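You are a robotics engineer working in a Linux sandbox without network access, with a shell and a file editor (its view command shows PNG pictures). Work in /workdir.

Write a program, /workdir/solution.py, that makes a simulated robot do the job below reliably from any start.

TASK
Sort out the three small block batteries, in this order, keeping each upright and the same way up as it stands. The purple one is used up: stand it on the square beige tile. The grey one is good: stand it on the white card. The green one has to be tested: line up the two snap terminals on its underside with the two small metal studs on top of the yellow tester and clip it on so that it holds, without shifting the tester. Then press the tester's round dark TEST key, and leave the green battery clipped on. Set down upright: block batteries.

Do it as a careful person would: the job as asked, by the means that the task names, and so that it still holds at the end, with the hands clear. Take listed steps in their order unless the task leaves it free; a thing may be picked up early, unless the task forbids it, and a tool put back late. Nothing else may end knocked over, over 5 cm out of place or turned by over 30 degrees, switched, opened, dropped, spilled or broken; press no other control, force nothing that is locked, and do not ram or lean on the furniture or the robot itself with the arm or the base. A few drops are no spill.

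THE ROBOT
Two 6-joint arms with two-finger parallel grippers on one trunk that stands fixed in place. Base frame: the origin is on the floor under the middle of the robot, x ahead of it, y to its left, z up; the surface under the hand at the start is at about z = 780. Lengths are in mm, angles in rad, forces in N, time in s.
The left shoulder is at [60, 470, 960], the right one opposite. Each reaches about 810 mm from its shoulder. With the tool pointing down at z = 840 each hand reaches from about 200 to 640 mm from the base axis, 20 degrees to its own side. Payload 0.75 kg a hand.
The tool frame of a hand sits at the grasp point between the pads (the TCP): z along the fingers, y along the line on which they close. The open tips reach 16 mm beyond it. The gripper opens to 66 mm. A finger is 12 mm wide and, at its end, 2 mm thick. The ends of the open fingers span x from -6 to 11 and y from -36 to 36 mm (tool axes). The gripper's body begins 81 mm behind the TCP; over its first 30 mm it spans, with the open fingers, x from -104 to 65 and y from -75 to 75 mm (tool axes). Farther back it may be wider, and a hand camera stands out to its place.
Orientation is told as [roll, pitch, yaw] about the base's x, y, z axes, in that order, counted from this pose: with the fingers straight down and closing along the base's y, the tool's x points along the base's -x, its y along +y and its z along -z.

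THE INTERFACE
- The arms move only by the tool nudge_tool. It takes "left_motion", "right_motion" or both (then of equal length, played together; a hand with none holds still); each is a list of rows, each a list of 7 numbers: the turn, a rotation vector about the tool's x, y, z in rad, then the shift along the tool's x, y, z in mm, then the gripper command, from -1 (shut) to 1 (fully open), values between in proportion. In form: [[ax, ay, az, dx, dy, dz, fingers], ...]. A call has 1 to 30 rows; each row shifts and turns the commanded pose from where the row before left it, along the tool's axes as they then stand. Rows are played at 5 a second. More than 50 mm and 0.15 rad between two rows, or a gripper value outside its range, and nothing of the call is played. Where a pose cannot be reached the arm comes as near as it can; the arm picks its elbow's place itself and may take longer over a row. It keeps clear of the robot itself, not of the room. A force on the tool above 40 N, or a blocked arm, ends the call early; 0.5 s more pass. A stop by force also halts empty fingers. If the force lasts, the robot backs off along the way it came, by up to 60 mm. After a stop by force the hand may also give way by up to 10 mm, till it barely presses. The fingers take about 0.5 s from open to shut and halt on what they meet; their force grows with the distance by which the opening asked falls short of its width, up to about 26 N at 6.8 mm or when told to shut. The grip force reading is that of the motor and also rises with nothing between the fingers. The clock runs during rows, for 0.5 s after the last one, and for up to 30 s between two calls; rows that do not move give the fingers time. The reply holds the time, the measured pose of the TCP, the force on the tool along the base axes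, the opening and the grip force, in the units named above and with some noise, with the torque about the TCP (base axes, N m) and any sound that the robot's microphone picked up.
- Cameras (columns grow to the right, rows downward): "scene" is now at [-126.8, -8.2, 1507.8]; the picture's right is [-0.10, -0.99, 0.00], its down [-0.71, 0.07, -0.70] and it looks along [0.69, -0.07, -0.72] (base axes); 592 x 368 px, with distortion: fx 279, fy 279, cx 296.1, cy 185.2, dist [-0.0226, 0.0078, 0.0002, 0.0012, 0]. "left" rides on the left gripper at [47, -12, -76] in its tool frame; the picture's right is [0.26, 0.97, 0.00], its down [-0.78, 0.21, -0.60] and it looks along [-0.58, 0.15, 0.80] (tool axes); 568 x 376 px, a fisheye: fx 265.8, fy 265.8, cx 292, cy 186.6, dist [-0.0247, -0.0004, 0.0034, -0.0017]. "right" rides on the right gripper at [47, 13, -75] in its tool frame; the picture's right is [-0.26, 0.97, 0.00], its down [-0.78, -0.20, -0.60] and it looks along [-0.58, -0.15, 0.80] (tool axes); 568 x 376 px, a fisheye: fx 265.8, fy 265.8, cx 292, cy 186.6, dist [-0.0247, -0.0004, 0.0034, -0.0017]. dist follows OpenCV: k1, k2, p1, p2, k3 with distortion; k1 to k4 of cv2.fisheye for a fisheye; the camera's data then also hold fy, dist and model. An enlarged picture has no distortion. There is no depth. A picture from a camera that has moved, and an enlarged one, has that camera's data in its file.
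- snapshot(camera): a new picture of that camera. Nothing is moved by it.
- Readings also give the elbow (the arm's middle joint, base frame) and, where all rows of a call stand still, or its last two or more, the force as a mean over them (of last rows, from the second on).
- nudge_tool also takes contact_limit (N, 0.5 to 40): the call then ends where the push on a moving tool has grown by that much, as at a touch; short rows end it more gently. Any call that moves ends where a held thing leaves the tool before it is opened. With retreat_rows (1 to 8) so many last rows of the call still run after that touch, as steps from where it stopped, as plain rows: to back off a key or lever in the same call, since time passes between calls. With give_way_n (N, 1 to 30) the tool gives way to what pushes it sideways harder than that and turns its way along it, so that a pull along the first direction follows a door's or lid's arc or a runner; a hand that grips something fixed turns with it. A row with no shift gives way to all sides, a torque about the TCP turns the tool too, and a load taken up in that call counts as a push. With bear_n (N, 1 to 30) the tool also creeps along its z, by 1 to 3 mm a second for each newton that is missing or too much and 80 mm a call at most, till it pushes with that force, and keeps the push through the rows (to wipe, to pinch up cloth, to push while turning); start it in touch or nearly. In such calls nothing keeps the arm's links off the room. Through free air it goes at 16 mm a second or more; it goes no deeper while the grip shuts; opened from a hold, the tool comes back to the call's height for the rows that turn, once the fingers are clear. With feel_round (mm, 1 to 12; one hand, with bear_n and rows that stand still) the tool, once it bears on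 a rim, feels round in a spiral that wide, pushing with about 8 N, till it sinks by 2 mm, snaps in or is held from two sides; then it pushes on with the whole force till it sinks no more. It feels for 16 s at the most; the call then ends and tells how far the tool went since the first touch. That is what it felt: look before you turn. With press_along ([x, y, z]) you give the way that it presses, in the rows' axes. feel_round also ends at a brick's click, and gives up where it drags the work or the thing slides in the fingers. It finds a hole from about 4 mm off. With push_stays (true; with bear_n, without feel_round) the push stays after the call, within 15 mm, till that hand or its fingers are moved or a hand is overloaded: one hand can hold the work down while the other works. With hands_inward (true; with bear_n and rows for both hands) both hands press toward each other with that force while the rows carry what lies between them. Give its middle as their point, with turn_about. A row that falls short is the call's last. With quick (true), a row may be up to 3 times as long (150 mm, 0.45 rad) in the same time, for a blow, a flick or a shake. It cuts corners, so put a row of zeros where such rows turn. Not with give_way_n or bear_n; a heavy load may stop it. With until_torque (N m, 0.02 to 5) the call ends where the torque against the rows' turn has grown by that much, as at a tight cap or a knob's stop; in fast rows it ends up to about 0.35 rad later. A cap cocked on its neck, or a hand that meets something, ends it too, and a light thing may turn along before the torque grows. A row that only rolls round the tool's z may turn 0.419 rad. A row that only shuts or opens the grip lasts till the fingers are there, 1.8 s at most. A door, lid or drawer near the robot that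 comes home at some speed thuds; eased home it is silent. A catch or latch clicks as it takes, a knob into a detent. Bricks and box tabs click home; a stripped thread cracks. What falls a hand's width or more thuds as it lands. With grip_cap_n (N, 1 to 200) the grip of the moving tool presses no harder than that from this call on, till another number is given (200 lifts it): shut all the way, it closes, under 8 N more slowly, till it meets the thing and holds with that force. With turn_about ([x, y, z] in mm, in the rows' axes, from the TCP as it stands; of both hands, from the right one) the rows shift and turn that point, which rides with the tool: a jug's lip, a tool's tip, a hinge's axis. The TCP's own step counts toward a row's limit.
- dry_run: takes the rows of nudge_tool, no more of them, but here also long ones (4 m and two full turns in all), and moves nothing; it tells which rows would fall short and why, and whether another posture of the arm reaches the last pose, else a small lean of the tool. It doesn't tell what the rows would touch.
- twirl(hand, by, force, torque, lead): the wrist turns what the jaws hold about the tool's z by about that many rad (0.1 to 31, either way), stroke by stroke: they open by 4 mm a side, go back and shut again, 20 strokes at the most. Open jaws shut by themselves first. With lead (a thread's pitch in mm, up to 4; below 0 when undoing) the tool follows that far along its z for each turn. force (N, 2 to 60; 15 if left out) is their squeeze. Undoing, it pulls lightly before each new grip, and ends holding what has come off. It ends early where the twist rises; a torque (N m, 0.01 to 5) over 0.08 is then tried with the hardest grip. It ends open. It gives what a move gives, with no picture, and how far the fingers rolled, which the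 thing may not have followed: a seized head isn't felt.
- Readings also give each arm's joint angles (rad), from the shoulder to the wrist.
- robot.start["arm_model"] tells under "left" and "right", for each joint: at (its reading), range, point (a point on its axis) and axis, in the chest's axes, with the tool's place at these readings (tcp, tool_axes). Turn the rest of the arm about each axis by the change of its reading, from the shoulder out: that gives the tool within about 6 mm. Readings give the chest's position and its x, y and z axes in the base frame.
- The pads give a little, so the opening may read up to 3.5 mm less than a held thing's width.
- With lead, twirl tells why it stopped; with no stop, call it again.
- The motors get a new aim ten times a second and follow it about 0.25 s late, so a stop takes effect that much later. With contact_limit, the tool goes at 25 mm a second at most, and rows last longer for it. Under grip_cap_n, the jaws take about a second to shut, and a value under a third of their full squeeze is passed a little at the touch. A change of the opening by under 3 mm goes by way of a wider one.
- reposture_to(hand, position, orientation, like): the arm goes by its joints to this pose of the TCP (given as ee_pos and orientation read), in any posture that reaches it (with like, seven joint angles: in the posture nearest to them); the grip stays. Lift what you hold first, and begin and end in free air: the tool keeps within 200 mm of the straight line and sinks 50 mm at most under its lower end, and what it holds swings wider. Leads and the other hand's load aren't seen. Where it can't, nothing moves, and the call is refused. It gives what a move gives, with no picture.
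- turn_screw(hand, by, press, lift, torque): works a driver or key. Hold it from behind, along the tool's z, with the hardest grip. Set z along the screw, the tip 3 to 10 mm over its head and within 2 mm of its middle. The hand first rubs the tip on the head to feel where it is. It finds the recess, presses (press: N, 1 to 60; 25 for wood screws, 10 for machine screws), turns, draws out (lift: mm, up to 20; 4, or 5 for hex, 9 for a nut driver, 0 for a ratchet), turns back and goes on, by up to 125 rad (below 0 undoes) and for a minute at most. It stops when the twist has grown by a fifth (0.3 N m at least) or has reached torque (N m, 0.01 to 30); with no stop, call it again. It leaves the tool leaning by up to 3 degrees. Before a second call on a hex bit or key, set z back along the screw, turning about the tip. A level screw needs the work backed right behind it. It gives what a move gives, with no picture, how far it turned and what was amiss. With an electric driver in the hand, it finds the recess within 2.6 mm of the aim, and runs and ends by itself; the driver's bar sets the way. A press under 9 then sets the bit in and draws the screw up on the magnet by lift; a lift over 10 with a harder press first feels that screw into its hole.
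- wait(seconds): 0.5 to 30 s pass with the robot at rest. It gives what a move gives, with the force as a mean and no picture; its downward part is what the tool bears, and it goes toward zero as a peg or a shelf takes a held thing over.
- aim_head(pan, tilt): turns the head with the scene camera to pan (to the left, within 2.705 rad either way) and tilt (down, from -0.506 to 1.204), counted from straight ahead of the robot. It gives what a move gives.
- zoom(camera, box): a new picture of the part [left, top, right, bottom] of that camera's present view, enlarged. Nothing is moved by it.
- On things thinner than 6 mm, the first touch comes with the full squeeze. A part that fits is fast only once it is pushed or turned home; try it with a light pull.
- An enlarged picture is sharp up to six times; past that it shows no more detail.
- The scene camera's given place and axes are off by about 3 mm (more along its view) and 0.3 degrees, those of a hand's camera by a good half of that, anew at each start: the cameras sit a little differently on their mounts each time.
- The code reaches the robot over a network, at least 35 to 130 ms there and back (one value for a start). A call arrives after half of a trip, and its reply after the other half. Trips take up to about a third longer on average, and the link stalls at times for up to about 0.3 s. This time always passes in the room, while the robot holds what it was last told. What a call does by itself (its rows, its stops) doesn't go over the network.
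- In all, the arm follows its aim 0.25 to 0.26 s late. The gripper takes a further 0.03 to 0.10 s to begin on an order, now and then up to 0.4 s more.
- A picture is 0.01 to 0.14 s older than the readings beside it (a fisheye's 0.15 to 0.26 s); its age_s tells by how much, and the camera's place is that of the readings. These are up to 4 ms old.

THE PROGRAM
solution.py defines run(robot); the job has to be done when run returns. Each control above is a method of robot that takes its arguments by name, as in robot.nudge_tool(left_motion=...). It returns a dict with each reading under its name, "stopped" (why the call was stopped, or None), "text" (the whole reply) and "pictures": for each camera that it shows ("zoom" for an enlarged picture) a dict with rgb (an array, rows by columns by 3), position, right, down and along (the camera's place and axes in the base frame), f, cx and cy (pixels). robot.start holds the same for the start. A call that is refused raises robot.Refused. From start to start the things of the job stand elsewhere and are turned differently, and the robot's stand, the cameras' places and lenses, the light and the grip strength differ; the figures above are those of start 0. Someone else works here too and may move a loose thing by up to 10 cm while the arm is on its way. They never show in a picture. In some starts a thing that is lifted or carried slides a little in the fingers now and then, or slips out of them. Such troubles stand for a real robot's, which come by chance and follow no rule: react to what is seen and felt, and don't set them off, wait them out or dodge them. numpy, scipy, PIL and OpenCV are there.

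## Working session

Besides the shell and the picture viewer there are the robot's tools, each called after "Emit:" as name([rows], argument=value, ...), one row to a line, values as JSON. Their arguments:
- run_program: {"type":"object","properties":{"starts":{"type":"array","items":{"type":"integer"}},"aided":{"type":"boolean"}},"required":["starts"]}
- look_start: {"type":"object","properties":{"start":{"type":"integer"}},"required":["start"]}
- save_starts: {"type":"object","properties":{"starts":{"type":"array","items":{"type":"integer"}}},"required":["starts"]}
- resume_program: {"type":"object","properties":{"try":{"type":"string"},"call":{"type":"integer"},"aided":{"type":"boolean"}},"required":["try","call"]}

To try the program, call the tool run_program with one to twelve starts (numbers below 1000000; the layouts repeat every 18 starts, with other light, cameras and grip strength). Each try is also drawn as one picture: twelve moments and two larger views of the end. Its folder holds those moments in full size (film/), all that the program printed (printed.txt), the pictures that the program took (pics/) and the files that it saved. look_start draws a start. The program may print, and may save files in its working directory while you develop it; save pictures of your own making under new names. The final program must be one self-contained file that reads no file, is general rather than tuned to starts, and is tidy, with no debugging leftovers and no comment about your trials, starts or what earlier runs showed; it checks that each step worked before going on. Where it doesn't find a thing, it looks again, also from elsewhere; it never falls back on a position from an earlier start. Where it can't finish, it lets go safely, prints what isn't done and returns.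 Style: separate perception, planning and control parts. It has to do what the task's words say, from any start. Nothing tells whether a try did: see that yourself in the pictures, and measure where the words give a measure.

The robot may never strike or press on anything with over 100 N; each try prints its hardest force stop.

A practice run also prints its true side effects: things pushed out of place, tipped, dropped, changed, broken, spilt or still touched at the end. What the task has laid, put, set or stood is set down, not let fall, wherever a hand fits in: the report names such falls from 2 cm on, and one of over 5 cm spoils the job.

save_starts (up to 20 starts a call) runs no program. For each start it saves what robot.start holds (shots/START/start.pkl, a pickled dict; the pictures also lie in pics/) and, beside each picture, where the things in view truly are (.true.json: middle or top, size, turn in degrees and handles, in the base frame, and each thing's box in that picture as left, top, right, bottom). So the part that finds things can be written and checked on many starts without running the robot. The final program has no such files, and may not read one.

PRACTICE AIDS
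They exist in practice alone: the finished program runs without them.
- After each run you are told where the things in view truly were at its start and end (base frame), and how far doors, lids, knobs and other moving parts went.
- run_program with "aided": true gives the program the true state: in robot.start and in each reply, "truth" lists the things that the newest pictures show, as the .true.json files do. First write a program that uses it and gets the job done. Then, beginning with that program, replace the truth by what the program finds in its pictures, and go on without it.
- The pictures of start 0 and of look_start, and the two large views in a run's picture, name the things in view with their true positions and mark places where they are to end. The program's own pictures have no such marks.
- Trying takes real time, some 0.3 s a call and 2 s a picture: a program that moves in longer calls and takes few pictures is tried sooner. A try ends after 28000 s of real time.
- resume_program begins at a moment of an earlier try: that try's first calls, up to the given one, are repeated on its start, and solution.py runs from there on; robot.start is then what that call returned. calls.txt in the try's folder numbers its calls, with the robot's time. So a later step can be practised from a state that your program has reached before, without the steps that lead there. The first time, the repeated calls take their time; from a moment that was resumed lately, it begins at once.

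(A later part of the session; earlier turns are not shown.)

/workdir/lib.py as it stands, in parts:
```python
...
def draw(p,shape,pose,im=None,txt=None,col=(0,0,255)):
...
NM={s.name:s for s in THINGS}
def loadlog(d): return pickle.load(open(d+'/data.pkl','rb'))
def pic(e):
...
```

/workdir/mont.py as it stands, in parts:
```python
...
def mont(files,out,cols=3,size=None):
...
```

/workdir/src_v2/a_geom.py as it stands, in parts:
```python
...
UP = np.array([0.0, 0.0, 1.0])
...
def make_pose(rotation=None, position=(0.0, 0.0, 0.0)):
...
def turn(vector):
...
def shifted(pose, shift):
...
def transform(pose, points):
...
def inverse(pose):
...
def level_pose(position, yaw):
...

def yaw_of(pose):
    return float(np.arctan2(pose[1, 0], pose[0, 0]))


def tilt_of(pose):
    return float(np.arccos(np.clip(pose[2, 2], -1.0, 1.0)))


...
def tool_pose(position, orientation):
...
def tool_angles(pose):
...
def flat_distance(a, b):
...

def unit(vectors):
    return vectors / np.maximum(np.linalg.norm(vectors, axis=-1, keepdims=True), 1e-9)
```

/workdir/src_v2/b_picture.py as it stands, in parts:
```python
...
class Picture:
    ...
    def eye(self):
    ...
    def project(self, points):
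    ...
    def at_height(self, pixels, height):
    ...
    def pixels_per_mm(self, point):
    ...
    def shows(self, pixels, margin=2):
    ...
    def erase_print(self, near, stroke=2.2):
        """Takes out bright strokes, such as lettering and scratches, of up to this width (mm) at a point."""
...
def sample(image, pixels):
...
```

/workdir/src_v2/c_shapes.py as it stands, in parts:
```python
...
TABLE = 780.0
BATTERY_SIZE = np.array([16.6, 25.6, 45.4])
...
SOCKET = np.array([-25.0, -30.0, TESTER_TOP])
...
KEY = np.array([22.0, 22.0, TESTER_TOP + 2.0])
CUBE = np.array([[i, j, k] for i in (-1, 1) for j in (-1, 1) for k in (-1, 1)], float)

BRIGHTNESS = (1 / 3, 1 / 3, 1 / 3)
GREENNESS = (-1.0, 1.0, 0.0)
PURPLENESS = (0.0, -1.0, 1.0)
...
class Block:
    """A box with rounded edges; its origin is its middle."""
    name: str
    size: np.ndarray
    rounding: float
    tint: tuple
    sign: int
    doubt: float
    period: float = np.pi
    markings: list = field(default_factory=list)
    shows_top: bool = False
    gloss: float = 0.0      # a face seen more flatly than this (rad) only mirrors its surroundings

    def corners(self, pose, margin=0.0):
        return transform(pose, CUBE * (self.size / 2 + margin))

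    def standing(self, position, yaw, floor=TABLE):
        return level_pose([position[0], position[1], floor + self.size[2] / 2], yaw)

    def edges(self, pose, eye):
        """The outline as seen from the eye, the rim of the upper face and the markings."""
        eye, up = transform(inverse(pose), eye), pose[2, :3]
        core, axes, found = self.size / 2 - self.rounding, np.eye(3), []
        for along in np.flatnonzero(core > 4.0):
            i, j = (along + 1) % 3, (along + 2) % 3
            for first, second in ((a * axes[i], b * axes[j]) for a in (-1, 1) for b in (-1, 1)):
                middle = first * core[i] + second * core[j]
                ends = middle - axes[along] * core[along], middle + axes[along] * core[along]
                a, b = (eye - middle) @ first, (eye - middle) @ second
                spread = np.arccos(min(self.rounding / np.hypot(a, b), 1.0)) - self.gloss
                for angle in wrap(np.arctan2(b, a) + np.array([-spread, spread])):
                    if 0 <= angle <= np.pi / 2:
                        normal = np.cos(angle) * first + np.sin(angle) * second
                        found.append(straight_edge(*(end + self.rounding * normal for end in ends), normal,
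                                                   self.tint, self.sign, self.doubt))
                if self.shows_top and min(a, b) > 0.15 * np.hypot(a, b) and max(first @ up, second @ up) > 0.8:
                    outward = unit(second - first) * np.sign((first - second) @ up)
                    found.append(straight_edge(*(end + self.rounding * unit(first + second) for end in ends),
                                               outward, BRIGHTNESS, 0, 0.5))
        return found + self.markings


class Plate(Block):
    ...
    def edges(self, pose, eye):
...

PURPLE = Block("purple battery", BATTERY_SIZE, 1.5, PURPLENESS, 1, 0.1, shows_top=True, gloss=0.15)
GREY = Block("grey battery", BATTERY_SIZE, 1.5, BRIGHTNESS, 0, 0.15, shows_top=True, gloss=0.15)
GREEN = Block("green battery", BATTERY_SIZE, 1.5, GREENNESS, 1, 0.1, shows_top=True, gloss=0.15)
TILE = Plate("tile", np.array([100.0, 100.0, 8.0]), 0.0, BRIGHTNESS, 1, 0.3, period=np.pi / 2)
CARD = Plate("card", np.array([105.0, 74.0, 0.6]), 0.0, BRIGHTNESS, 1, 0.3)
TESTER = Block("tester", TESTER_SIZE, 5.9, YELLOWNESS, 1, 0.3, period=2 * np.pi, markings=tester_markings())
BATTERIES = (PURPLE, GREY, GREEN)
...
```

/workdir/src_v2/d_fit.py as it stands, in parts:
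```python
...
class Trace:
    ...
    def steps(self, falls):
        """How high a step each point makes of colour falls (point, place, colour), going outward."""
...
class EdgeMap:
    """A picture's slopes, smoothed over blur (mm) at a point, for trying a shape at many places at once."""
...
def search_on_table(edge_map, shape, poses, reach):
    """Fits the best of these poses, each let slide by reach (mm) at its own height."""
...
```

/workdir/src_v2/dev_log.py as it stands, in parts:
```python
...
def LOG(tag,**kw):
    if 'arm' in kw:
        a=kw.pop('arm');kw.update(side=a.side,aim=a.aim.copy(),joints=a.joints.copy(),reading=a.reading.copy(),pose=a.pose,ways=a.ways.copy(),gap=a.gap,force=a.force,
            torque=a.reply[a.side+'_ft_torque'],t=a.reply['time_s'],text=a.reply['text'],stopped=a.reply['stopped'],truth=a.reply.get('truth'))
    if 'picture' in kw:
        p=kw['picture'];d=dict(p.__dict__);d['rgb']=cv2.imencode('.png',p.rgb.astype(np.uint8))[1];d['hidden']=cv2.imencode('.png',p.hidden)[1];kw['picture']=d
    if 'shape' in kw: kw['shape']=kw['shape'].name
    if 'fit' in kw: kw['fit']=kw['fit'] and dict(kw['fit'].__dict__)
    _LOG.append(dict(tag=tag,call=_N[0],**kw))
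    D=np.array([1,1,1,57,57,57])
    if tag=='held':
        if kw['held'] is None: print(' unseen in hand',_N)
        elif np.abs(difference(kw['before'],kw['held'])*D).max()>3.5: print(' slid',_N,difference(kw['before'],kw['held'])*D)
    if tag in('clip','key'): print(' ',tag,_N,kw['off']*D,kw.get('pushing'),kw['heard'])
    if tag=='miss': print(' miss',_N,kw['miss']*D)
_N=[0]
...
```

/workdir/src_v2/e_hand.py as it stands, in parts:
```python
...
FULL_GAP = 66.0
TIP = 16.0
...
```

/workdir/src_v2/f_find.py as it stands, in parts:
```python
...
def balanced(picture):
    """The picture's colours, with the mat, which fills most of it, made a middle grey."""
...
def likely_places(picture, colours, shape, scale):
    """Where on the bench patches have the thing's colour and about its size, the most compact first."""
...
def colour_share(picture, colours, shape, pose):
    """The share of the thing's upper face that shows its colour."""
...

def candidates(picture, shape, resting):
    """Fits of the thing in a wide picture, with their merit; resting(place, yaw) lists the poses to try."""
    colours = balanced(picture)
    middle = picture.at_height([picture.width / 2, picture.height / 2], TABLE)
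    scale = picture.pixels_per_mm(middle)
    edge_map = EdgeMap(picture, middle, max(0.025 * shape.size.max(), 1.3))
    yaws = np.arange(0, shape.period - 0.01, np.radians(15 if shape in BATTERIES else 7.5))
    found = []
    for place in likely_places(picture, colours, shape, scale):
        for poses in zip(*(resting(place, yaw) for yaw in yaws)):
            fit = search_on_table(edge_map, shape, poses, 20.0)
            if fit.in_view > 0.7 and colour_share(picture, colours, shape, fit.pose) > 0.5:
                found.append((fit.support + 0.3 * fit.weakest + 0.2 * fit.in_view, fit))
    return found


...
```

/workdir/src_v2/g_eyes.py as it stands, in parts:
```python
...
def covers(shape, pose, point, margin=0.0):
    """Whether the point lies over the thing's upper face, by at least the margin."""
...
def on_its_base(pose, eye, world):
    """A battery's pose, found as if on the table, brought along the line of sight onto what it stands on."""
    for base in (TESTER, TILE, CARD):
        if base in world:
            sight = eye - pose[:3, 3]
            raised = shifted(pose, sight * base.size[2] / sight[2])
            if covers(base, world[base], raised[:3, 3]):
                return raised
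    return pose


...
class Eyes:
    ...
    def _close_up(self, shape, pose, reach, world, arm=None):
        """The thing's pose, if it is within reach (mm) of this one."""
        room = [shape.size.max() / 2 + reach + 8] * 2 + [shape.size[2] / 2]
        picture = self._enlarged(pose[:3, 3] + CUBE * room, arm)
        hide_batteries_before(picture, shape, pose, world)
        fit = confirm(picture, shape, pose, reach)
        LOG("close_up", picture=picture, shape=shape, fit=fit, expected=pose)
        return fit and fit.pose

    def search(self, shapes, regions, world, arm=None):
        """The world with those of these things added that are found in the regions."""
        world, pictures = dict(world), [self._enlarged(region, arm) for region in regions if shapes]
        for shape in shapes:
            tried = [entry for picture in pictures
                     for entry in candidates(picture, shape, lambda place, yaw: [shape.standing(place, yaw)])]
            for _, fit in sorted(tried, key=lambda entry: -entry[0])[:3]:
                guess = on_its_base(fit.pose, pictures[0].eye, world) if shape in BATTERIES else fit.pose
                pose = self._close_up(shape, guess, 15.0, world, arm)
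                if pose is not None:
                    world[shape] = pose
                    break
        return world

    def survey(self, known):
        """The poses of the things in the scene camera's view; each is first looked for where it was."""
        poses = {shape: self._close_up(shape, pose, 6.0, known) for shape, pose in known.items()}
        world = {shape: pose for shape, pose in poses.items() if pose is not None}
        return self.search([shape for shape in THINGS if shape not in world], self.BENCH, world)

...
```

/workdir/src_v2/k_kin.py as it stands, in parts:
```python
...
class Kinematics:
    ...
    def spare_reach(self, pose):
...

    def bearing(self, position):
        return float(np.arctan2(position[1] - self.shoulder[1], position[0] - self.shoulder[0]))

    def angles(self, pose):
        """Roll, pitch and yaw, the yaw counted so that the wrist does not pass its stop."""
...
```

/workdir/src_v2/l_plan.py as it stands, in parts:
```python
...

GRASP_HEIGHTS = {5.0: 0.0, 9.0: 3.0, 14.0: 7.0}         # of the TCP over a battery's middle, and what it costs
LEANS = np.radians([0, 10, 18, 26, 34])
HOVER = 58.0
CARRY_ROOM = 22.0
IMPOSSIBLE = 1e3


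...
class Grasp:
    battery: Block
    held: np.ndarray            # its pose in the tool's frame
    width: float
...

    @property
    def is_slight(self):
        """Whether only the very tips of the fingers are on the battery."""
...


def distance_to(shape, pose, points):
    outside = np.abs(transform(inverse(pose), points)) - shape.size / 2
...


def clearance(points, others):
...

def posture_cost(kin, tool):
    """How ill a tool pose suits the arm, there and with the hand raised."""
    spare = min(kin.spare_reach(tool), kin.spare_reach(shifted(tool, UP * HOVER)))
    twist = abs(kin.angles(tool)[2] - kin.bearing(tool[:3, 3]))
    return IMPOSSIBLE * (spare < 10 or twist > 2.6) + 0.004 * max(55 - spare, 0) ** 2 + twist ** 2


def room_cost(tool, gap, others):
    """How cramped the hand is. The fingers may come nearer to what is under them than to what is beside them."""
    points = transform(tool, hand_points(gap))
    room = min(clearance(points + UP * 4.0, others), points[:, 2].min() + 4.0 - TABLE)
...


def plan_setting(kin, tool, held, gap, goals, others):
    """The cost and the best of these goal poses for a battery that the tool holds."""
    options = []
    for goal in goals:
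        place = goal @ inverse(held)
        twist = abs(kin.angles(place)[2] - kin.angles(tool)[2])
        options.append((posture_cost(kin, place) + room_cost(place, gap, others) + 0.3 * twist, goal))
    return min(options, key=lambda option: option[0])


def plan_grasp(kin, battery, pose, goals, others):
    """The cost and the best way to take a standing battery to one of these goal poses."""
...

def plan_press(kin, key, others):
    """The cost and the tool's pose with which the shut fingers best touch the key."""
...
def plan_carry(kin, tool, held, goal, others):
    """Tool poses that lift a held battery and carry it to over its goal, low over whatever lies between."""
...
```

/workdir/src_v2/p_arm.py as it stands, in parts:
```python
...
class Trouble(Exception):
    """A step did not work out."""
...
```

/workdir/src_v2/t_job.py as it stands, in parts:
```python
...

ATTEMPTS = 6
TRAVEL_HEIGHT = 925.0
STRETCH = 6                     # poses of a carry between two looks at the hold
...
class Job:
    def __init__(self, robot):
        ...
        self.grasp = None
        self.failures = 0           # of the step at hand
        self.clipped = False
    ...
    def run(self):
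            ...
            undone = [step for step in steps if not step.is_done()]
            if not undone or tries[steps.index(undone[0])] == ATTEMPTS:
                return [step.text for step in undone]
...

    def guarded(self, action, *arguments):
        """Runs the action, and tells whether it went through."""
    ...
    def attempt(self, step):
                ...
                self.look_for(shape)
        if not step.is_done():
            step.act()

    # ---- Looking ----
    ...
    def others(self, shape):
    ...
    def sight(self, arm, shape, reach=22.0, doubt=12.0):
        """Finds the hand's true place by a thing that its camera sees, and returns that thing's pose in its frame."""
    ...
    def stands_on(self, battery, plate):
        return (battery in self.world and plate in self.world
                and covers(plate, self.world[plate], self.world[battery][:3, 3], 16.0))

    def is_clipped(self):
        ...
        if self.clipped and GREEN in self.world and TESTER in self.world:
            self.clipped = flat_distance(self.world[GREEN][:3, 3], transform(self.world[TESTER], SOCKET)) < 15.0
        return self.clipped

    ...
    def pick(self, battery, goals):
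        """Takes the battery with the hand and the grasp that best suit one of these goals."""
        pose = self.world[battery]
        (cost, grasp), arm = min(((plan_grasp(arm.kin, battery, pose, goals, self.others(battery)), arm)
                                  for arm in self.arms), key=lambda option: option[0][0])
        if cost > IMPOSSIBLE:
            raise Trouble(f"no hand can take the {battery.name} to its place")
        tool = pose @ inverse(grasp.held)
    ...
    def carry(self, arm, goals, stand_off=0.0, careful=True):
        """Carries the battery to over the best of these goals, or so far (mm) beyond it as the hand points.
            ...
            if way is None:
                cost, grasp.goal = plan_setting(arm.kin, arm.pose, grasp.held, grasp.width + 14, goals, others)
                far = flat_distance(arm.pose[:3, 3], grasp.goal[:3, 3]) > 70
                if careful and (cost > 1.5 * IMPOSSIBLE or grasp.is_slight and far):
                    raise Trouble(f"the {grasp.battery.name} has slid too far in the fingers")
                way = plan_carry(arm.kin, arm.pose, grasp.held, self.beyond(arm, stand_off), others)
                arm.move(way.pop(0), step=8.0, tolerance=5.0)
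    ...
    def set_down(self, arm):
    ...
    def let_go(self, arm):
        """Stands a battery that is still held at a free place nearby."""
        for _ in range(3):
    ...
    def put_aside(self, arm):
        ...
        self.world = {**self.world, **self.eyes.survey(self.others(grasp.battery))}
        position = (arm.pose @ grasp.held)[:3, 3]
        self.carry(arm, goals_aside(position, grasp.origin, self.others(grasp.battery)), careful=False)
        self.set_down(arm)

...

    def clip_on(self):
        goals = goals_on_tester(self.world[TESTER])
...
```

```bash
cd /workdir; cat > ed.py <<'EOF'
def sub(f,a,b):
    f='/workdir/src/'+f;s=open(f).read();assert s.count(a)==1,(f,a,s.count(a));open(f,'w').write(s.replace(a,b))
def between(f,a,b,new):
    f='/workdir/src/'+f;s=open(f).read();assert s.count(a)==1,(f,a,s.count(a));i=s.index(a);j=s.index(b,i) if b else len(s);open(f,'w').write(s[:i]+new+s[j:])
EOF
python3 - <<'EOF'
from ed import *
sub('a_geom.py','''def yaw_of(pose):
    return float(np.arctan2(pose[1, 0], pose[0, 0]))


def tilt_of(pose):
    return float(np.arccos(np.clip(pose[2, 2], -1.0, 1.0)))
''','''def is_upright(pose):
    return pose[2, 2] > 0.7


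def faces(pose, eye):
    """How squarely the pose's x axis points at the eye, from -1 to 1."""
    return float(unit(eye - pose[:3, 3]) @ pose[:3, 0])
''')
sub('c_shapes.py','''CUBE = np.array''','''# A battery's z runs from its terminals to its top, and its x points out of the printed face.
# The lines of print: from and to where along z, and how white they are.
PRINT_LINES = ((-9.6, -4.5, 0.8), (-2.1, 4.4, 0.5), (7.4, 10.5, 0.8))
UPRIGHT = np.eye(3)
ON_BACK = turn([0.0, -np.pi / 2, 0.0])
ON_SIDES = turn([np.pi / 2, 0.0, 0.0]), turn([-np.pi / 2, 0.0, 0.0])
CUBE = np.array''')
between('c_shapes.py','    markings: list','    def edges(self, pose, eye):\n        """The outline','''    markings: list = field(default_factory=list)
    attitudes: tuple = (UPRIGHT,)       # the ways it may rest that look different
    shows_top: bool = False
    gloss: float = 0.0                  # a face seen more flatly than this (rad) only mirrors its surroundings

    def corners(self, pose, margin=0.0):
        return transform(pose, CUBE * (self.size / 2 + margin))

    def extent(self, pose, direction=UP):
        return float(np.abs(direction @ pose[:3, :3]) @ self.size)

    def resting(self, place, attitude, yaws, floor=TABLE):
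        """Its poses at a place in this attitude, one for each yaw."""
        position = [place[0], place[1], floor + self.extent(attitude) / 2]
        return [make_pose(turn(UP * yaw) @ attitude, position) for yaw in yaws]

''')
between('c_shapes.py','PURPLE = Block','TILE = Plate','''def battery_block(colour, tint, sign, doubt):
    return Block(f"{colour} battery", BATTERY_SIZE, 1.5, tint, sign, doubt,
                 attitudes=(UPRIGHT, ON_BACK, ON_SIDES[0]), shows_top=True, gloss=0.15)


PURPLE = battery_block("purple", PURPLENESS, 1, 0.1)
GREY = battery_block("grey", BRIGHTNESS, 0, 0.15)
GREEN = battery_block("green", GREENNESS, 1, 0.1)
''')
between('f_find.py','def candidates(',None,'''def candidates(picture, shape):
    """The poses on the table that the thing could have in a wide picture, each with a score."""
    colours = balanced(picture)
    middle = picture.at_height([picture.width / 2, picture.height / 2], TABLE)
    edge_map = EdgeMap(picture, middle, max(0.025 * shape.size.max(), 1.3))
    yaws = np.arange(0, shape.period - 0.01, np.radians(15 if shape in BATTERIES else 7.5))
    found = []
    for place in likely_places(picture, colours, shape, picture.pixels_per_mm(middle)):
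        for attitude in shape.attitudes:
            spot = along_sight(picture.eye, place, TABLE + 0.65 * shape.extent(attitude))
            fit = search_on_table(edge_map, shape, shape.resting(spot, attitude, yaws), 20.0)
            if fit.in_view > 0.7 and colour_share(picture, colours, shape, fit.pose) > 0.5:
                found.append((fit.support + 0.3 * fit.weakest + 0.2 * fit.in_view, fit.pose))
    return found


def confirm(picture, shape, pose, reach):
    """The thing's pose in a close picture, if it is there in any attitude, within reach (mm) of this pose."""
    edge_map, colours = EdgeMap(picture, pose[:3, 3], 0.02 * shape.size.max()), balanced(picture)
    floor, yaws = pose[2, 3] - shape.extent(pose) / 2, np.arange(0, shape.period - 0.01, np.radians(7.5))
    fits = []
    for attitude in shape.attitudes:
        spot = along_sight(picture.eye, pose[:3, 3], floor + shape.extent(attitude) / 2)
        fit = search_on_table(edge_map, shape, shape.resting(spot, attitude, yaws, floor), reach)
        if (fit.support > (0.62 if shape in (PURPLE, GREEN) else 0.74) and fit.in_view > 0.45
                and colour_share(picture, colours, shape, fit.pose) > 0.5):
            fits.append(fit)
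    LOG("close_up", picture=picture, shape=shape, fit=max(fits, key=lambda fit: fit.merit, default=None), expected=pose)
    if not fits:
        return None
    pose = max(fits, key=lambda fit: fit.merit).pose
    return pose if is_upright(pose) else by_its_print(picture, pose)


def by_its_print(picture, pose):
    """A lying battery's pose, turned to agree with its print, or with the print away from the eye if none shows."""
    end_over, face_over = (make_pose(turn(np.pi * axis)) for axis in np.eye(3)[[0, 2]])
    pose = pose if faces(pose, picture.eye) > 0 else pose @ face_over
    across, along = np.meshgrid(np.linspace(-9.0, 9.0, 30), np.linspace(-15.0, 15.0, 61))
    face = np.stack([np.full_like(along, BATTERY_SIZE[0] / 2), across, along], -1)
    whites = sample(picture.rgb, picture.project(transform(pose, face))).min(-1).mean(1)

    def match(places):
        expected = sum(white * ((low < places) & (places < high)) for low, high, white in PRINT_LINES)
        return np.corrcoef(expected, whites + 1e-3 * places)[0, 1]

    right, wrong = (max(match(way * along[:, 0] + shift) for shift in np.linspace(-1.5, 1.5, 7)) for way in (1, -1))
    LOG("print", right=right, wrong=wrong, ptp=np.ptp(whites), faces=faces(pose, picture.eye))
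    if max(right, wrong) < 0.7 or abs(right - wrong) < 0.1:
        return pose @ face_over
    return pose if right > wrong else pose @ end_over

''')
sub('a_geom.py','''def unit(vectors):''','''def along_sight(eye, point, height):
    """Where the line from the eye through the point has this height."""
    return eye + (point - eye) * (height - eye[2]) / (point[2] - eye[2])


def unit(vectors):''')
sub('g_eyes.py','''            sight = eye - pose[:3, 3]
            raised = shifted(pose, sight * base.size[2] / sight[2])
            if covers(base, world[base], raised[:3, 3]):
                return raised
''','''            raised = along_sight(eye, pose[:3, 3], pose[2, 3] + base.size[2])
            if covers(base, world[base], raised):
                return make_pose(pose[:3, :3], raised)
''')
sub('g_eyes.py','''        fit = confirm(picture, shape, pose, reach)
        LOG("close_up", picture=picture, shape=shape, fit=fit, expected=pose)
        return fit and fit.pose
''','''        return confirm(picture, shape, pose, reach)
''')
sub('g_eyes.py','''            tried = [entry for picture in pictures
                     for entry in candidates(picture, shape, lambda place, yaw: [shape.standing(place, yaw)])]
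            for _, fit in sorted(tried, key=lambda entry: -entry[0])[:3]:
                guess = on_its_base(fit.pose, pictures[0].eye, world) if shape in BATTERIES else fit.pose
''','''            tried = [entry for picture in pictures for entry in candidates(picture, shape)]
            for _, guess in sorted(tried, key=lambda entry: -entry[0])[:4]:
                guess = on_its_base(guess, pictures[0].eye, world) if shape in BATTERIES else guess
''')
sub('g_eyes.py','self._close_up(shape, pose, 6.0, known)','self._close_up(shape, pose, 12.0, known)')
sub('k_kin.py','''    def bearing(self''','''    def wrist_angles(self, pose):
        """The forearm's roll, the wrist's bend and the tool's roll."""
        reach = transform(pose, self.wrist_in_tool) - self.shoulder
        slope = np.arccos(min(np.linalg.norm(reach) / self.stretch, 1.0)) - np.arcsin(unit(reach)[2])
        forearm = turn(UP * np.arctan2(reach[1], reach[0])) @ turn([0.0, slope, 0.0])
        x, y, z = (forearm.T @ pose[:3, :3]).T
        return np.arctan2(z[1], -z[2]), np.arccos(np.clip(z[0], -1.0, 1.0)), np.arctan2(y[0], -x[0])

    def bearing(self''')
between('l_plan.py','GRASP_HEIGHTS =','HOVER =','''GRASP_HEIGHTS = {5.0: 0.0, 9.0: 3.0, 14.0: 7.0}         # of the TCP over a battery's middle, and what it costs
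LEANS = np.radians([0, 10, 18, 26, 34])
TIPPING_LEAN = np.radians(46)                           # from here the hand can turn a quarter over
YAWS = np.radians(np.arange(0, 360, 20))
''')
between('l_plan.py','def posture_cost','def room_cost','''def posture_cost(kin, tool):
    """How ill a tool pose suits the arm, there and with the hand raised."""
    spare = min(kin.spare_reach(tool), kin.spare_reach(shifted(tool, UP * HOVER)))
    twist = abs(kin.angles(tool)[2] - kin.bearing(tool[:3, 3]))
    swivel, bend, roll = kin.wrist_angles(tool)
    barred = spare < 10 or max(twist, abs(swivel), abs(roll)) > 2.6 or not 0.25 < bend < 2.1
    return IMPOSSIBLE * barred + 0.004 * max(55 - spare, 0) ** 2 + twist ** 2 + 60 * max(0.55 - bend, 0) ** 2


''')
between('l_plan.py','def plan_grasp','def plan_press','''def holds_for(battery, pose):
    """The tool's poses round a resting battery, each with what it costs."""
    if is_upright(pose):
        heading = pose[:3, 0]
        ways = [(lean, UP * height, cost) for lean in LEANS for height, cost in GRASP_HEIGHTS.items()]
    else:
        heading = pose[:3, 2]
        ways = [(lean, [-back, 0.0, TIP * np.cos(lean) + 6.0 * np.sin(lean) + 2.0 - battery.extent(pose) / 2], 0.0)
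                for lean, back in ((0.0, 0.0), (LEANS[2], 0.0), (TIPPING_LEAN, 9.0))]
    yaws = np.arctan2(heading[1], heading[0]) + np.arange(4) * np.pi / 2
    return [(level_pose(pose[:3, 3], yaw) @ tool_pose(offset, [0.0, -lean, 0.0]), cost + 4 * lean)
            for yaw in yaws for lean, offset, cost in ways]


def plan_grasp(kin, battery, pose, goals, others):
    """The cost and the best way to take a battery to one of these goal poses."""
    picks = []
    for tool, cost in holds_for(battery, pose):
        width = battery.extent(pose, tool[:3, 1])
        cramped, gap = min((room_cost(tool, width + spare, others) + 0.25 * (24 - spare), width + spare)
                           for spare in (24.0, 18.0, 13.0) if width + spare <= FULL_GAP)
        picks.append((cost + posture_cost(kin, tool) + cramped + width / 9, tool, width, gap))
    best = IMPOSSIBLE, None
    for cost, tool, width, gap in sorted(picks, key=lambda pick: pick[0]):
        if cost < best[0]:
            held = inverse(tool) @ pose
            more, goal = plan_setting(kin, tool, held, width + 14, goals, others)
            best = min(best, (cost + more, Grasp(battery, held, width, gap, pose, goal)), key=lambda option: option[0])
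    return best


def goals_on(plate, pose):
    return GREEN.resting(pose[:3, 3], UPRIGHT, YAWS, pose[2, 3] + plate.size[2] / 2)


def goals_on_tester(pose):
    return [pose @ level_pose(SOCKET + UP * BATTERY_SIZE[2] / 2, yaw) for yaw in (0.0, np.pi)]


def goals_aside(position, attitudes, others, room=42.0):
    """Poses on the table at the nearest places with this room (mm), on or beside the way to the other things."""
    inward = np.mean([pose[:3, 3] for pose in others.values()], axis=0) - position
    ahead = unit(inward * [1, 1, 0] + [0, 1e-3, 0])
    places = [position + ahead * along + np.cross(UP, ahead) * aside
              for along in range(0, 160, 30) for aside in (0, -45, 45, -90, 90)]

    def badness(place):
        lack = max(room - clearance([[place[0], place[1], TABLE]], others), 0)
        stray = max(place[0] - position[0] - max(inward[0], 0), NEAREST_PLACE - place[0], 0)
        return flat_distance(place, position) + 20 * (lack + stray)

    return [pose for place in sorted(places, key=badness)[:2] for attitude in attitudes
            for pose in GREEN.resting(place, attitude, YAWS)]


def goals_for_fallen(kins, battery, pose, eye, others):
    """Where a fallen battery goes next: upright, or first to lie with its print in view and in reach of a hand."""
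    def can_stand(lying, goals):
        return any(plan_grasp(kin, battery, lying, goals, others)[1] for kin in kins)

    standing = goals_aside(pose[:3, 3], [UPRIGHT], others, 60.0)
    if faces(pose, eye) > 0 and can_stand(pose, standing):
        return standing
    return [goal for goal in goals_aside(pose[:3, 3], [ON_BACK, *ON_SIDES], others, 60.0)
            if faces(goal, eye) > 0.42 and can_stand(goal, standing[::3])]


''')
sub('l_plan.py','CARRY_ROOM = 22.0\n','CARRY_ROOM = 22.0\nNEAREST_PLACE = 270.0                                   # nothing is put down nearer to the robot than this x\n')
sub('l_plan.py','''    options = []
    for goal in goals:
        place = goal @ inverse(held)
        twist = abs(kin.angles(place)[2] - kin.angles(tool)[2])
        options.append((posture_cost(kin, place) + room_cost(place, gap, others) + 0.3 * twist, goal))
''','''    options = [(np.inf, None)]
    for goal in goals:
        place = goal @ inverse(held)
        if place[2, 2] < -0.3:
            twist = abs(kin.angles(place)[2] - kin.angles(tool)[2])
            options.append((posture_cost(kin, place) + room_cost(place, gap, others) + 0.3 * twist, goal))
''')
# job
between('t_job.py','ATTEMPTS = 6','TRAVEL_HEIGHT','''ATTEMPTS = 12                   # at one step
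FAILURES = 5                    # in a row
''')
sub('t_job.py','self.failures = 0           # of the step at hand','self.failures = 0')
between('t_job.py','            if not undone or tries','    def guarded','''            if not undone or tries[steps.index(undone[0])] == ATTEMPTS or self.failures == FAILURES:
                return [step.text for step in undone]
            tries[steps.index(undone[0])] += 1
            self.failures = 0 if self.guarded(self.attempt, undone[0]) else self.failures + 1
            for arm in self.arms if self.failures else []:
                self.let_go(arm)

''')
sub('t_job.py','''        if not step.is_done():
            step.act()
''','''        fallen = [shape for shape in step.needs if not is_upright(self.world[shape])]
        if fallen:
            self.stand_up(fallen[0])
        elif not step.is_done():
            step.act()
''')
sub('t_job.py','''        return (battery in self.world and plate in self.world
''','''        return (battery in self.world and plate in self.world and is_upright(self.world[battery])
''')
sub('t_job.py','''            self.clipped = flat_distance(self.world[GREEN][:3, 3], transform(self.world[TESTER], SOCKET)) < 15.0
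''','''            pose, socket = self.world[GREEN], transform(self.world[TESTER], SOCKET)
            self.clipped = is_upright(pose) and flat_distance(pose[:3, 3], socket) < 15.0
''')
sub('t_job.py','''        (cost, grasp), arm = min(''','''        (cost, grasp), arm = min(''')
sub('t_job.py','        if cost > IMPOSSIBLE:\n            raise Trouble(f"no hand','        if grasp is None:\n            raise Trouble(f"no hand')
sub('t_job.py','''                cost, grasp.goal = plan_setting(arm.kin, arm.pose, grasp.held, grasp.width + 14, goals, others)
                far = flat_distance(arm.pose[:3, 3], grasp.goal[:3, 3]) > 70
                if careful and (cost > 1.5 * IMPOSSIBLE or grasp.is_slight and far):
                    raise Trouble(f"the {grasp.battery.name} has slid too far in the fingers")
''','''                cost, goal = plan_setting(arm.kin, arm.pose, grasp.held, grasp.width + 14, goals, others)
                if goal is None or careful and (cost > 1.5 * IMPOSSIBLE or not grasp.will_last(arm.pose, goal)):
                    raise Trouble(f"the {grasp.battery.name} has slid too far in the fingers")
                grasp.goal = goal
''')
between('l_plan.py','    @property\n    def is_slight','def distance_to','''    def will_last(self, tool, goal):
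        """Whether more than the very tips of the fingers are on the battery, or else the goal is near."""
        return (distance_to(self.battery, self.held, [[0.0, 0.0, TIP - 12.0]]) <= 0
                or flat_distance(tool[:3, 3], goal[:3, 3]) < 70)


''')
sub('t_job.py','''        position = (arm.pose @ grasp.held)[:3, 3]
        self.carry(arm, goals_aside(position, grasp.origin, self.others(grasp.battery)), careful=False)
''','''        goals = goals_aside((arm.pose @ grasp.held)[:3, 3], [grasp.origin[:3, :3]], self.others(grasp.battery))
        self.carry(arm, goals, careful=False)
''')
sub('t_job.py','"""Stands a battery that is still held at a free place nearby."""','"""Puts a battery that is still held down at a free place nearby."""')
sub('t_job.py','''    def clip_on(self):''','''    def stand_up(self, battery):
        goals = goals_for_fallen([arm.kin for arm in self.arms], battery, self.world[battery], self.eyes.scene.eye,
                                 self.others(battery))
        arm = self.pick(battery, goals)
        self.carry(arm, goals)
        self.set_down(arm)

    def clip_on(self):''')
sub('dev_log.py',"    if tag=='miss'","    if tag=='print': print(' print',_N,{k:round(float(v),2) for k,v in kw.items()})\n    if tag=='miss'")
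EOF
cat >> lib.py <<'EOF'
def yaw_of(pose): return float(np.arctan2(pose[1, 0], pose[0, 0]))
def tilt_of(pose): return float(np.arccos(np.clip(pose[2, 2], -1.0, 1.0)))
EOF
./build.sh log; grep -n "standing(\|yaw_of\|tilt_of" src/[a-z]_*.py; cat t8.py; cat t4.py
```

```text
from lib import *
import time
for d in sorted(glob.glob('runs/013*'))+sorted(glob.glob('runs/011*'))+sorted(glob.glob('runs/012_start[189]*')):
    D=loadlog(d);W={NM[k]:v for k,v in [e for e in D['log'] if e['tag']=='world'][0]['world'].items()}
    if len(W)<6: continue
    K={s:Kinematics(D['model'][s],make_pose(None,[0,0,960])) for s in('left','right')};out=d[-7:];t=time.time()
    for b,goals in((PURPLE,goals_on(TILE,W[TILE])),(GREY,goals_on(CARD,W[CARD])),(GREEN,goals_on_tester(W[TESTER]))):
        O={s:p for s,p in W.items() if s is not b}
        (c,g),s=min(((plan_grasp(K[s],b,W[b],goals,O),s) for s in K),key=lambda o:o[0][0]);tool=W[b]@inverse(g.held)
        way=plan_carry(K[s],tool,g.held,g.goal,O)
        out+=' | %s c%.0f h%.0f l%.0f w%.0f g%.0f top%.0f n%d'%(s[0],c,tool[2,3]-W[b][2,3],np.degrees(tool_angles(tool)[1]),g.width,g.gap,max(w[2,3] for w in way)-tool[2,3],len(way));W[b]=g.goal
    print(out,'%.1fs'%(time.time()-t))
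from lib import *
import time
from multiprocessing import Pool
names=sys.argv[1].split(',')
def one(d):
    D=loadlog(d);T={t['name']:t for t in D['truth']};out=[]
    for e in D['log']:
        if e['tag']=='call' and e['call']<12 and e['truth']: T.update({t['name']:t for t in e['truth']})
    P=[fpic(f) for f in sorted(glob.glob(d+'/pics/*_zoom.png'))[:3]]
    for n,sh in SH.items():
        if not any(k in n for k in names): continue
        t=time.time()
        c=sorted([x for p in P for x in candidates(p,sh,lambda pl,y:[sh.standing(pl,y)])],key=lambda x:-x[0])
        ok=[flat_distance(f.pose[:3,3],T[n]['centre'])<14 for m,f in c]
        good=[m for (m,f),o in zip(c,ok) if o];bad=[(round(m,2),f.pose[:2,3].round()) for (m,f),o in zip(c,ok) if not o]
        if not good or good[0]<1.3 or (bad and bad[0][0]>good[0]-.2): out.append('%s %s good %s bad %s %.1fs'%(d[-11:],n[:6],np.round(good[:1],2),str([(float(m),tuple(map(int,p))) for m,p in bad[:2]]),time.time()-t))
    return out
if __name__=='__main__':
    cv2.setNumThreads(1)
    with Pool(2) as p:
        for o in p.imap(one,sys.argv[2:]):
            for l in o: print(l)
```

```bash
cd /workdir; cat > t10.py <<'EOF'
from lib import *
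import lib
from multiprocessing import Pool
def one(d):
    out=[];mar=[]
    for e in loadlog(d)['log']:
        if e['tag']=='close_up' and e['fit'] and 'battery' in e['shape']:
            sh=NM[e['shape']];p=pic(e);fits=[];orig=lib.search_on_table
            def spy(*a): f=orig(*a);fits.append(f);return f
            lib.search_on_table=spy;r=confirm(p,sh,e['expected'],12.0);lib.search_on_table=orig
            m=[f.merit for f in fits];mar.append(max(m[1:])/m[0])
            if r is None or not is_upright(r) or flat_distance(r[:3,3],e['fit']['pose'][:3,3])>1.5 or mar[-1]>.9:
                out.append('%s %d %s %s merits %s sup %s'%(d[-11:],e['call'],e['shape'][:5],None if r is None else ('up' if is_upright(r) else 'LYING'),np.round(m),np.round([f.support for f in fits],2)))
    return out,mar
if __name__=='__main__':
    cv2.setNumThreads(1);M=[]
    with Pool(2) as p:
        for o,m in p.imap(one,sys.argv[1:]):
            M+=m
            for l in o: print(l)
    print(len(M),np.percentile(M,[50,90,99,100]))
EOF
time python3 t10.py runs/014* runs/015* runs/017* runs/018* | tail -50; python3 t8.py | cut -c1-150
```

```text
/018_start1 299 purpl LYING merits [ 25.  16. 124.] sup [0.52 0.39 0.78]
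/018_start4 170 grey  up merits [ 84. 155. 109.] sup [0.77 0.72 0.64]
/018_start4 391 grey  None merits [83. 94. 61.] sup [0.71 0.57 0.57]
628 [0.27 0.44 0.78 4.88]
start11 | l c3 h5 l0 w17 g41 top30 n10 | r c5 h5 l0 w17 g41 top24 n16 | r c4 h5 l0 w26 g50 top49 n13 0.8s
start12 | l c2 h5 l0 w17 g41 top30 n12 | r c3 h5 l0 w17 g41 top24 n11 | r c6 h5 l-18 w26 g50 top49 n16 0.8s
start13 | l c3 h5 l-10 w17 g41 top30 n16 | r c3 h5 l0 w26 g50 top24 n14 | r c4 h5 l0 w26 g50 top49 n17 0.9s
start16 | l c2 h5 l0 w17 g41 top30 n18 | r c2 h5 l0 w17 g41 top24 n15 | r c5 h5 l0 w17 g41 top49 n7 0.8s
start17 | l c3 h5 l0 w26 g50 top30 n11 | r c3 h5 l0 w17 g41 top24 n8 | r c6 h5 l-26 w17 g41 top49 n14 0.8s
start18 | l c2 h5 l0 w17 g41 top30 n15 | r c3 h5 l0 w17 g41 top24 n11 | r c5 h5 l-18 w26 g50 top49 n12 0.7s
start19 | l c3 h5 l0 w26 g50 top30 n12 | r c3 h5 l0 w26 g50 top24 n11 | r c5 h5 l-26 w17 g41 top49 n13 0.8s
start20 | l c3 h5 l0 w26 g50 top30 n17 | r c2 h5 l0 w17 g41 top24 n11 | r c3 h5 l0 w17 g41 top49 n19 0.7s
_start7 | l c3 h5 l0 w26 g50 top30 n17 | r c8 h5 l0 w26 g50 top58 n25 | r c4 h5 l-10 w17 g41 top49 n17 1.0s
_start1 | l c3 h5 l0 w26 g50 top30 n12 | r c3 h5 l0 w26 g50 top24 n11 | r c5 h5 l-26 w17 g41 top49 n13 0.7s
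_start2 | l c3 h5 l0 w26 g50 top30 n17 | r c2 h5 l0 w17 g41 top24 n11 | r c4 h5 l0 w17 g41 top49 n19 0.7s
_start3 | l c2 h5 l0 w17 g41 top30 n13 | r c3 h5 l0 w26 g50 top24 n9 | r c3 h5 l0 w17 g41 top49 n19 0.7s
_start4 | l c5 h5 l-18 w26 g50 top30 n19 | r c2 h5 l0 w17 g41 top24 n15 | r c4 h5 l-10 w17 g41 top49 n14 0.7s
_start5 | l c4 h5 l-10 w26 g50 top30 n13 | r c3 h5 l0 w26 g50 top24 n17 | r c5 h5 l-18 w26 g50 top49 n9 0.7s
_start6 | l c2 h5 l0 w17 g41 top30 n16 | r c3 h5 l0 w26 g50 top24 n15 | r c4 h5 l0 w26 g50 top49 n10 0.9s
start10 | l c3 h5 l0 w17 g41 top30 n18 | r c2 h5 l0 w17 g41 top24 n9 | r c4 h5 l0 w26 g50 top49 n13 1.1s
_start8 | l c4 h5 l-18 w17 g41 top30 n19 | r c3 h5 l0 w26 g50 top24 n9 | r c4 h5 l0 w17 g41 top49 n12 0.8s
_start9 | l c4 h5 l-18 w17 g41 top30 n15 | r c2 h5 l0 w17 g41 top24 n14 | r c3 h5 l0 w17 g41 top49 n16 0.8s
real	2m50.298s
user	5m25.960s
sys	0m2.014s
```

```bash
cd /workdir; cat > t11.py <<'EOF'
from lib import *
import lib,copy
ims=[]
for d,calls in (('018_start1',(299,)),('018_start4',(170,391))):
    for e in loadlog('runs/'+d)['log']:
        if e['tag']=='close_up' and e['call'] in calls:
            sh=NM[e['shape']]
            for st in (0,2.2,4):
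                p=pic(e);fits=[];orig=lib.search_on_table
                if st: p.erase_print(e['expected'][:3,3],st)
                def spy(*a): f=orig(*a);fits.append(f);return f
                lib.search_on_table=spy;r=confirm(p,sh,e['expected'],15.0);lib.search_on_table=orig
                f=max(fits,key=lambda f:f.merit);print(d,st,p.pixels_per_mm(f.pose[:3,3]),[(round(f.merit),round(f.support,2)) for f in fits])
                ims.append(draw(p,sh,f.pose))
mont(ims,'pics/m.png',3,420)
EOF
python3 t11.py
```

```text
018_start1 0 3.9163907722795557 [(25, np.float64(0.52)), (16, np.float64(0.39)), (124, np.float64(0.78))]
018_start1 2.2 3.916256546643069 [(23, np.float64(0.53)), (14, np.float64(0.4)), (97, np.float64(0.71))]
018_start1 4 3.916305480889264 [(20, np.float64(0.53)), (10, np.float64(0.39)), (93, np.float64(0.7))]
018_start4 0 4.233543862365991 [(84, np.float64(0.77)), (84, np.float64(0.48)), (109, np.float64(0.64))]
018_start4 2.2 4.380853882059114 [(76, np.float64(0.7)), (75, np.float64(0.41)), (10, np.float64(0.38))]
018_start4 4 4.380790032713662 [(77, np.float64(0.69)), (56, np.float64(0.45)), (-11, np.float64(0.35))]
018_start4 0 4.174469194470873 [(83, np.float64(0.71)), (94, np.float64(0.57)), (28, np.float64(0.43))]
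018_start4 2.2 4.175844557744085 [(66, np.float64(0.6)), (78, np.float64(0.52)), (1, np.float64(0.36))]
018_start4 4 4.179685242047697 [(45, np.float64(0.57)), (58, np.float64(0.49)), (-7, np.float64(0.33))]
```

View /workdir/pics/m.png

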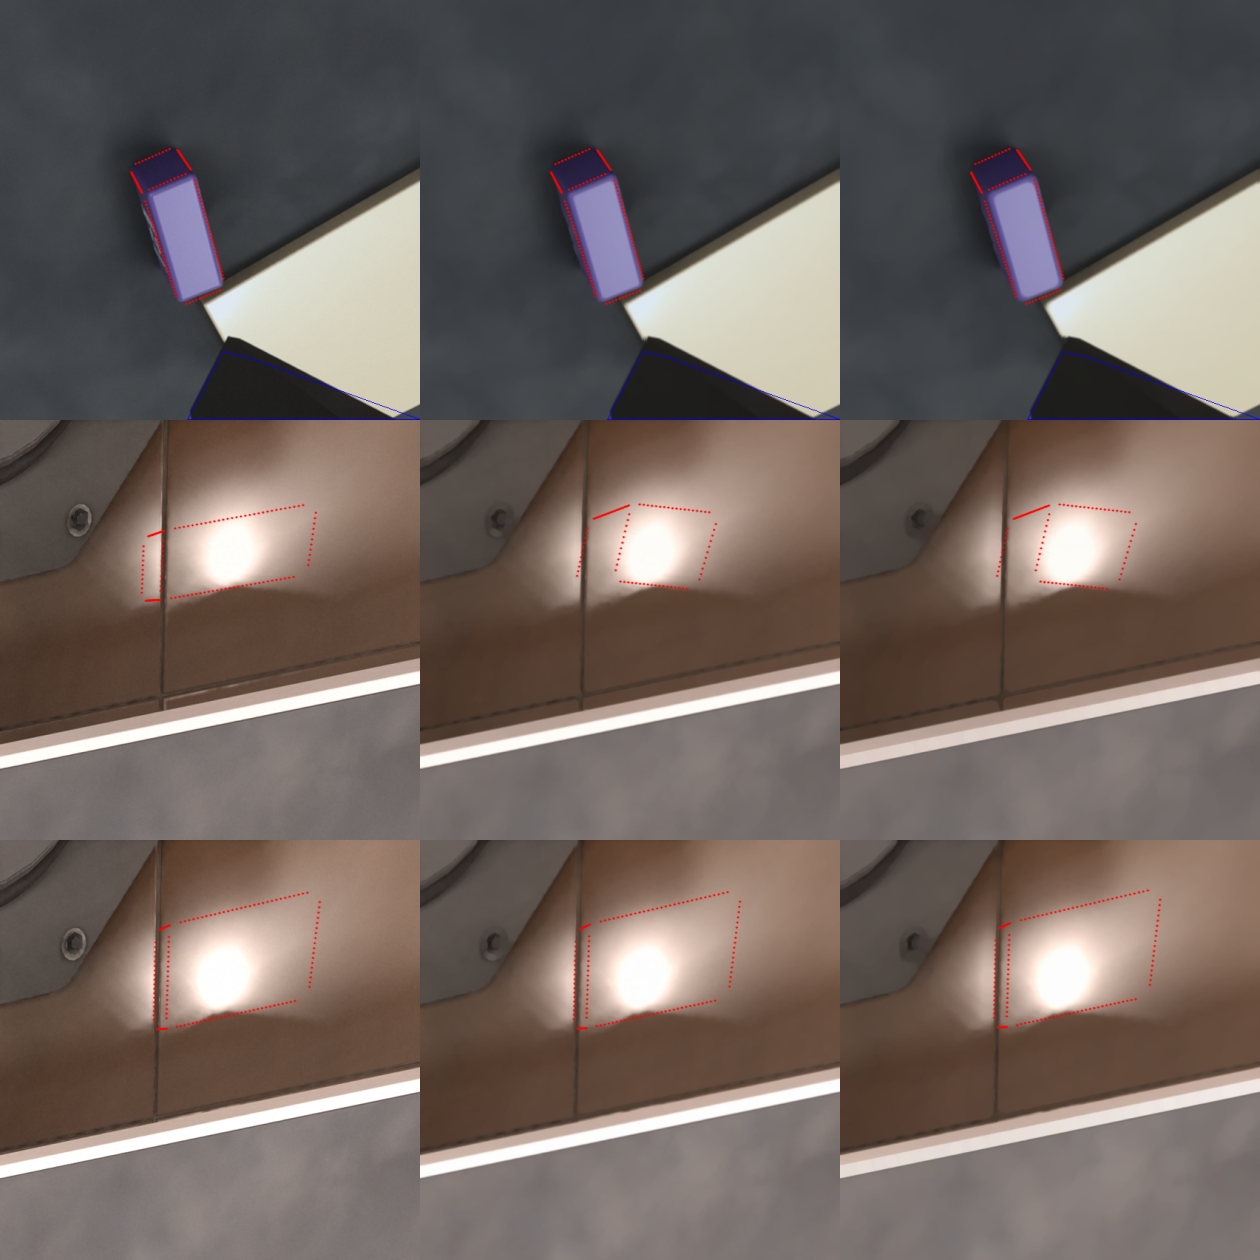

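```bash
cd /workdir; cat > t12.py <<'EOF'
from lib import *
S={}
for d in sorted(glob.glob('runs/01[3457]*')):
    for e in loadlog(d)['log']:
        if e['tag']=='close_up' and e['fit']: S.setdefault(e['shape'],[]).append(e['fit']['support'])
for k,v in S.items(): print(k,len(v),np.percentile(v,[0,1,5,50]))
for e in loadlog('runs/018_start4')['log']:
    if e['tag']=='close_up' and e['call'] in(170,391): p=pic(e);print(e['expected'][:3,3],p.at_height([p.width/2,p.height*.87],780))
EOF
python3 t12.py; cat > t13.py <<'EOF'
from lib import *
import time
rng=np.random.default_rng(int(sys.argv[1]));eye=np.array([-127,-8,1508.])
for d in (sorted(glob.glob('runs/017*'))+sorted(glob.glob('runs/015*')))[:int(sys.argv[2])]:
    D=loadlog(d);W={NM[k]:v for k,v in [e for e in D['log'] if e['tag']=='world'][0]['world'].items()}
    K=[Kinematics(D['model'][s],make_pose(None,[0,0,960])) for s in('left','right')]
    b,g=[(PURPLE,TILE),(GREY,CARD),(GREEN,TESTER)][rng.integers(3)];O={s:p for s,p in W.items() if s is not b}
    while 1:
        pos=W[b][:3,3]+rng.random()*(W[g][:3,3]-W[b][:3,3])+rng.normal(0,20,3)
        att=[ON_BACK,ON_BACK.T,*ON_SIDES][rng.integers(4)];pose=b.resting(pos,att,[rng.random()*6.3])[0]
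        if clearance(b.corners(pose),O)>3: break
    out='%s %s %s'%(d[-2:],b.name[:5],pose[:2,3].round());t=time.time()
    for k in range(5):
        f=faces(pose,eye);bel=pose
        if abs(f)<.2 and f>0: bel=pose@make_pose(turn(UP*np.pi))
        if faces(bel,eye)<0 and rng.random()<.5: bel=bel@make_pose(turn([np.pi,0,0]))
        goals=goals_for_fallen(K,b,bel,eye,O)
        (c,gr),kin=min(((plan_grasp(kk,b,bel,goals,O),kk) for kk in K),key=lambda o:o[0][0])
        if gr is None: out+=' | f%.2f STUCK goals %d'%(f,len(goals));break
        tool=bel@inverse(gr.held);last=gr.goal@inverse(gr.held)
        way=plan_carry(kin,tool,gr.held,gr.goal,O);wa=np.array([kin.wrist_angles(w) for w in way])
        out+=' | f%.1f c%.0f l%.0f w%.0f bend%.2f roll%.1f'%(f,c,-np.degrees(tool_angles(tool)[1]),gr.width,wa[:,1].min(),np.abs(wa[:,[0,2]]).max())
        pose=last@inverse(tool)@pose
        if abs(pose[2,2])>.7: out+=' UP' if is_upright(pose) else ' DOWN';break
    print(out,'%.0fs'%(time.time()-t))
EOF
python3 t13.py 0 24
```

```text
tile 235 [0.95 0.95 0.95 1.  ]
card 235 [0.93 0.93 0.96 1.  ]
tester 235 [0.83 0.84 0.89 1.  ]
purple battery 235 [0.73 0.81 0.88 0.99]
grey battery 232 [0.89 0.9  0.92 0.98]
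green battery 234 [0.89 0.93 0.98 1.  ]
[257.01  -1.88 802.7 ] [327.63   8.9  780.  ]
[260.57  -1.77 802.7 ] [331.5    9.33 780.  ]
37 green [450. -95.] | f-0.1 c20 l-0 w17 bend1.09 roll1.1 | f0.6 c16 l46 w17 bend0.44 roll2.1 UP 3s
45 green [ 409. -154.] | f-0.79 STUCK goals 30 2s
46 grey  [ 442. -369.] | f0.7 c18 l46 w26 bend0.84 roll2.4 UP 0s
47 grey  [ 401. -244.] | f-0.8 c22 l46 w45 bend0.64 roll2.3 | f0.6 c14 l46 w17 bend0.31 roll2.4 UP 3s
48 green [ 471. -154.] | f-0.5 c22 l-0 w17 bend1.15 roll1.9 | f0.5 c18 l46 w17 bend0.69 roll2.0 UP 3s
49 purpl [475. 158.] | f0.7 c20 l-0 w17 bend1.15 roll1.3 | f0.5 c23 l46 w17 bend1.19 roll2.2 UP 2s
50 grey  [ 471. -199.] | f0.6 c25 l-0 w45 bend0.90 roll1.4 | f0.5 c18 l46 w17 bend0.94 roll2.4 UP 3s
51 green [ 472. -217.] | f-0.75 STUCK goals 13 2s
52 purpl [407. 198.] | f-0.4 c22 l-0 w17 bend0.96 roll1.9 | f0.5 c16 l46 w17 bend0.94 roll2.2 UP 2s
53 green [429. -76.] | f-0.2 c24 l-0 w45 bend1.03 roll0.9 | f0.5 c21 l46 w17 bend1.08 roll2.4 UP 3s
54 grey  [ 399. -230.] | f0.4 c20 l46 w17 bend0.95 roll2.4 UP 0s
55 green [391. -86.] | f-0.3 c39 l46 w45 bend0.14 roll2.8 | f0.5 c16 l46 w17 bend0.48 roll2.1 UP 3s
33 purpl [474. 115.] | f-0.6 c23 l-0 w17 bend1.24 roll1.6 | f0.4 c27 l46 w17 bend0.30 roll1.9 UP 2s
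34 grey  [ 475. -369.] | f-0.7 c22 l46 w45 bend0.52 roll2.3 | f0.7 c15 l46 w17 bend0.45 roll2.2 UP 3s
35 green [ 464. -133.] | f-0.2 c22 l-0 w17 bend1.18 roll1.9 | f0.55 STUCK goals 14 5s
36 grey  [ 434. -230.] | f-0.6 c22 l-0 w17 bend0.95 roll2.0 | f0.5 c18 l46 w17 bend1.02 roll2.4 UP 3s
37 purpl [341. 195.] | f0.8 c19 l46 w26 bend0.82 roll2.5 UP 0s
38 green [358. -32.] | f0.8 c22 l18 w26 bend0.61 roll0.4 | f0.8 c29 l46 w26 bend1.21 roll1.7 UP 3s
39 green [ 376. -172.] | f-0.6 c23 l-0 w17 bend0.95 roll2.0 | f0.5 c18 l46 w17 bend1.00 roll2.4 UP 3s
40 purpl [538. 160.] | f-0.1 c25 l18 w45 bend0.79 roll1.2 | f0.57 STUCK goals 21 4s
41 grey  [ 455. -197.] | f0.7 c14 l46 w17 bend0.59 roll2.1 UP 0s
42 purpl [372. 118.] | f0.8 c17 l46 w26 bend1.01 roll2.2 UP 0s
43 green [ 511. -158.] | f-0.74 STUCK goals 25 2s
44 purpl [442.  86.] | f-0.3 c31 l46 w45 bend1.01 roll1.9 | f0.8 c23 l46 w26 bend0.15 roll2.0 UP 2s
```

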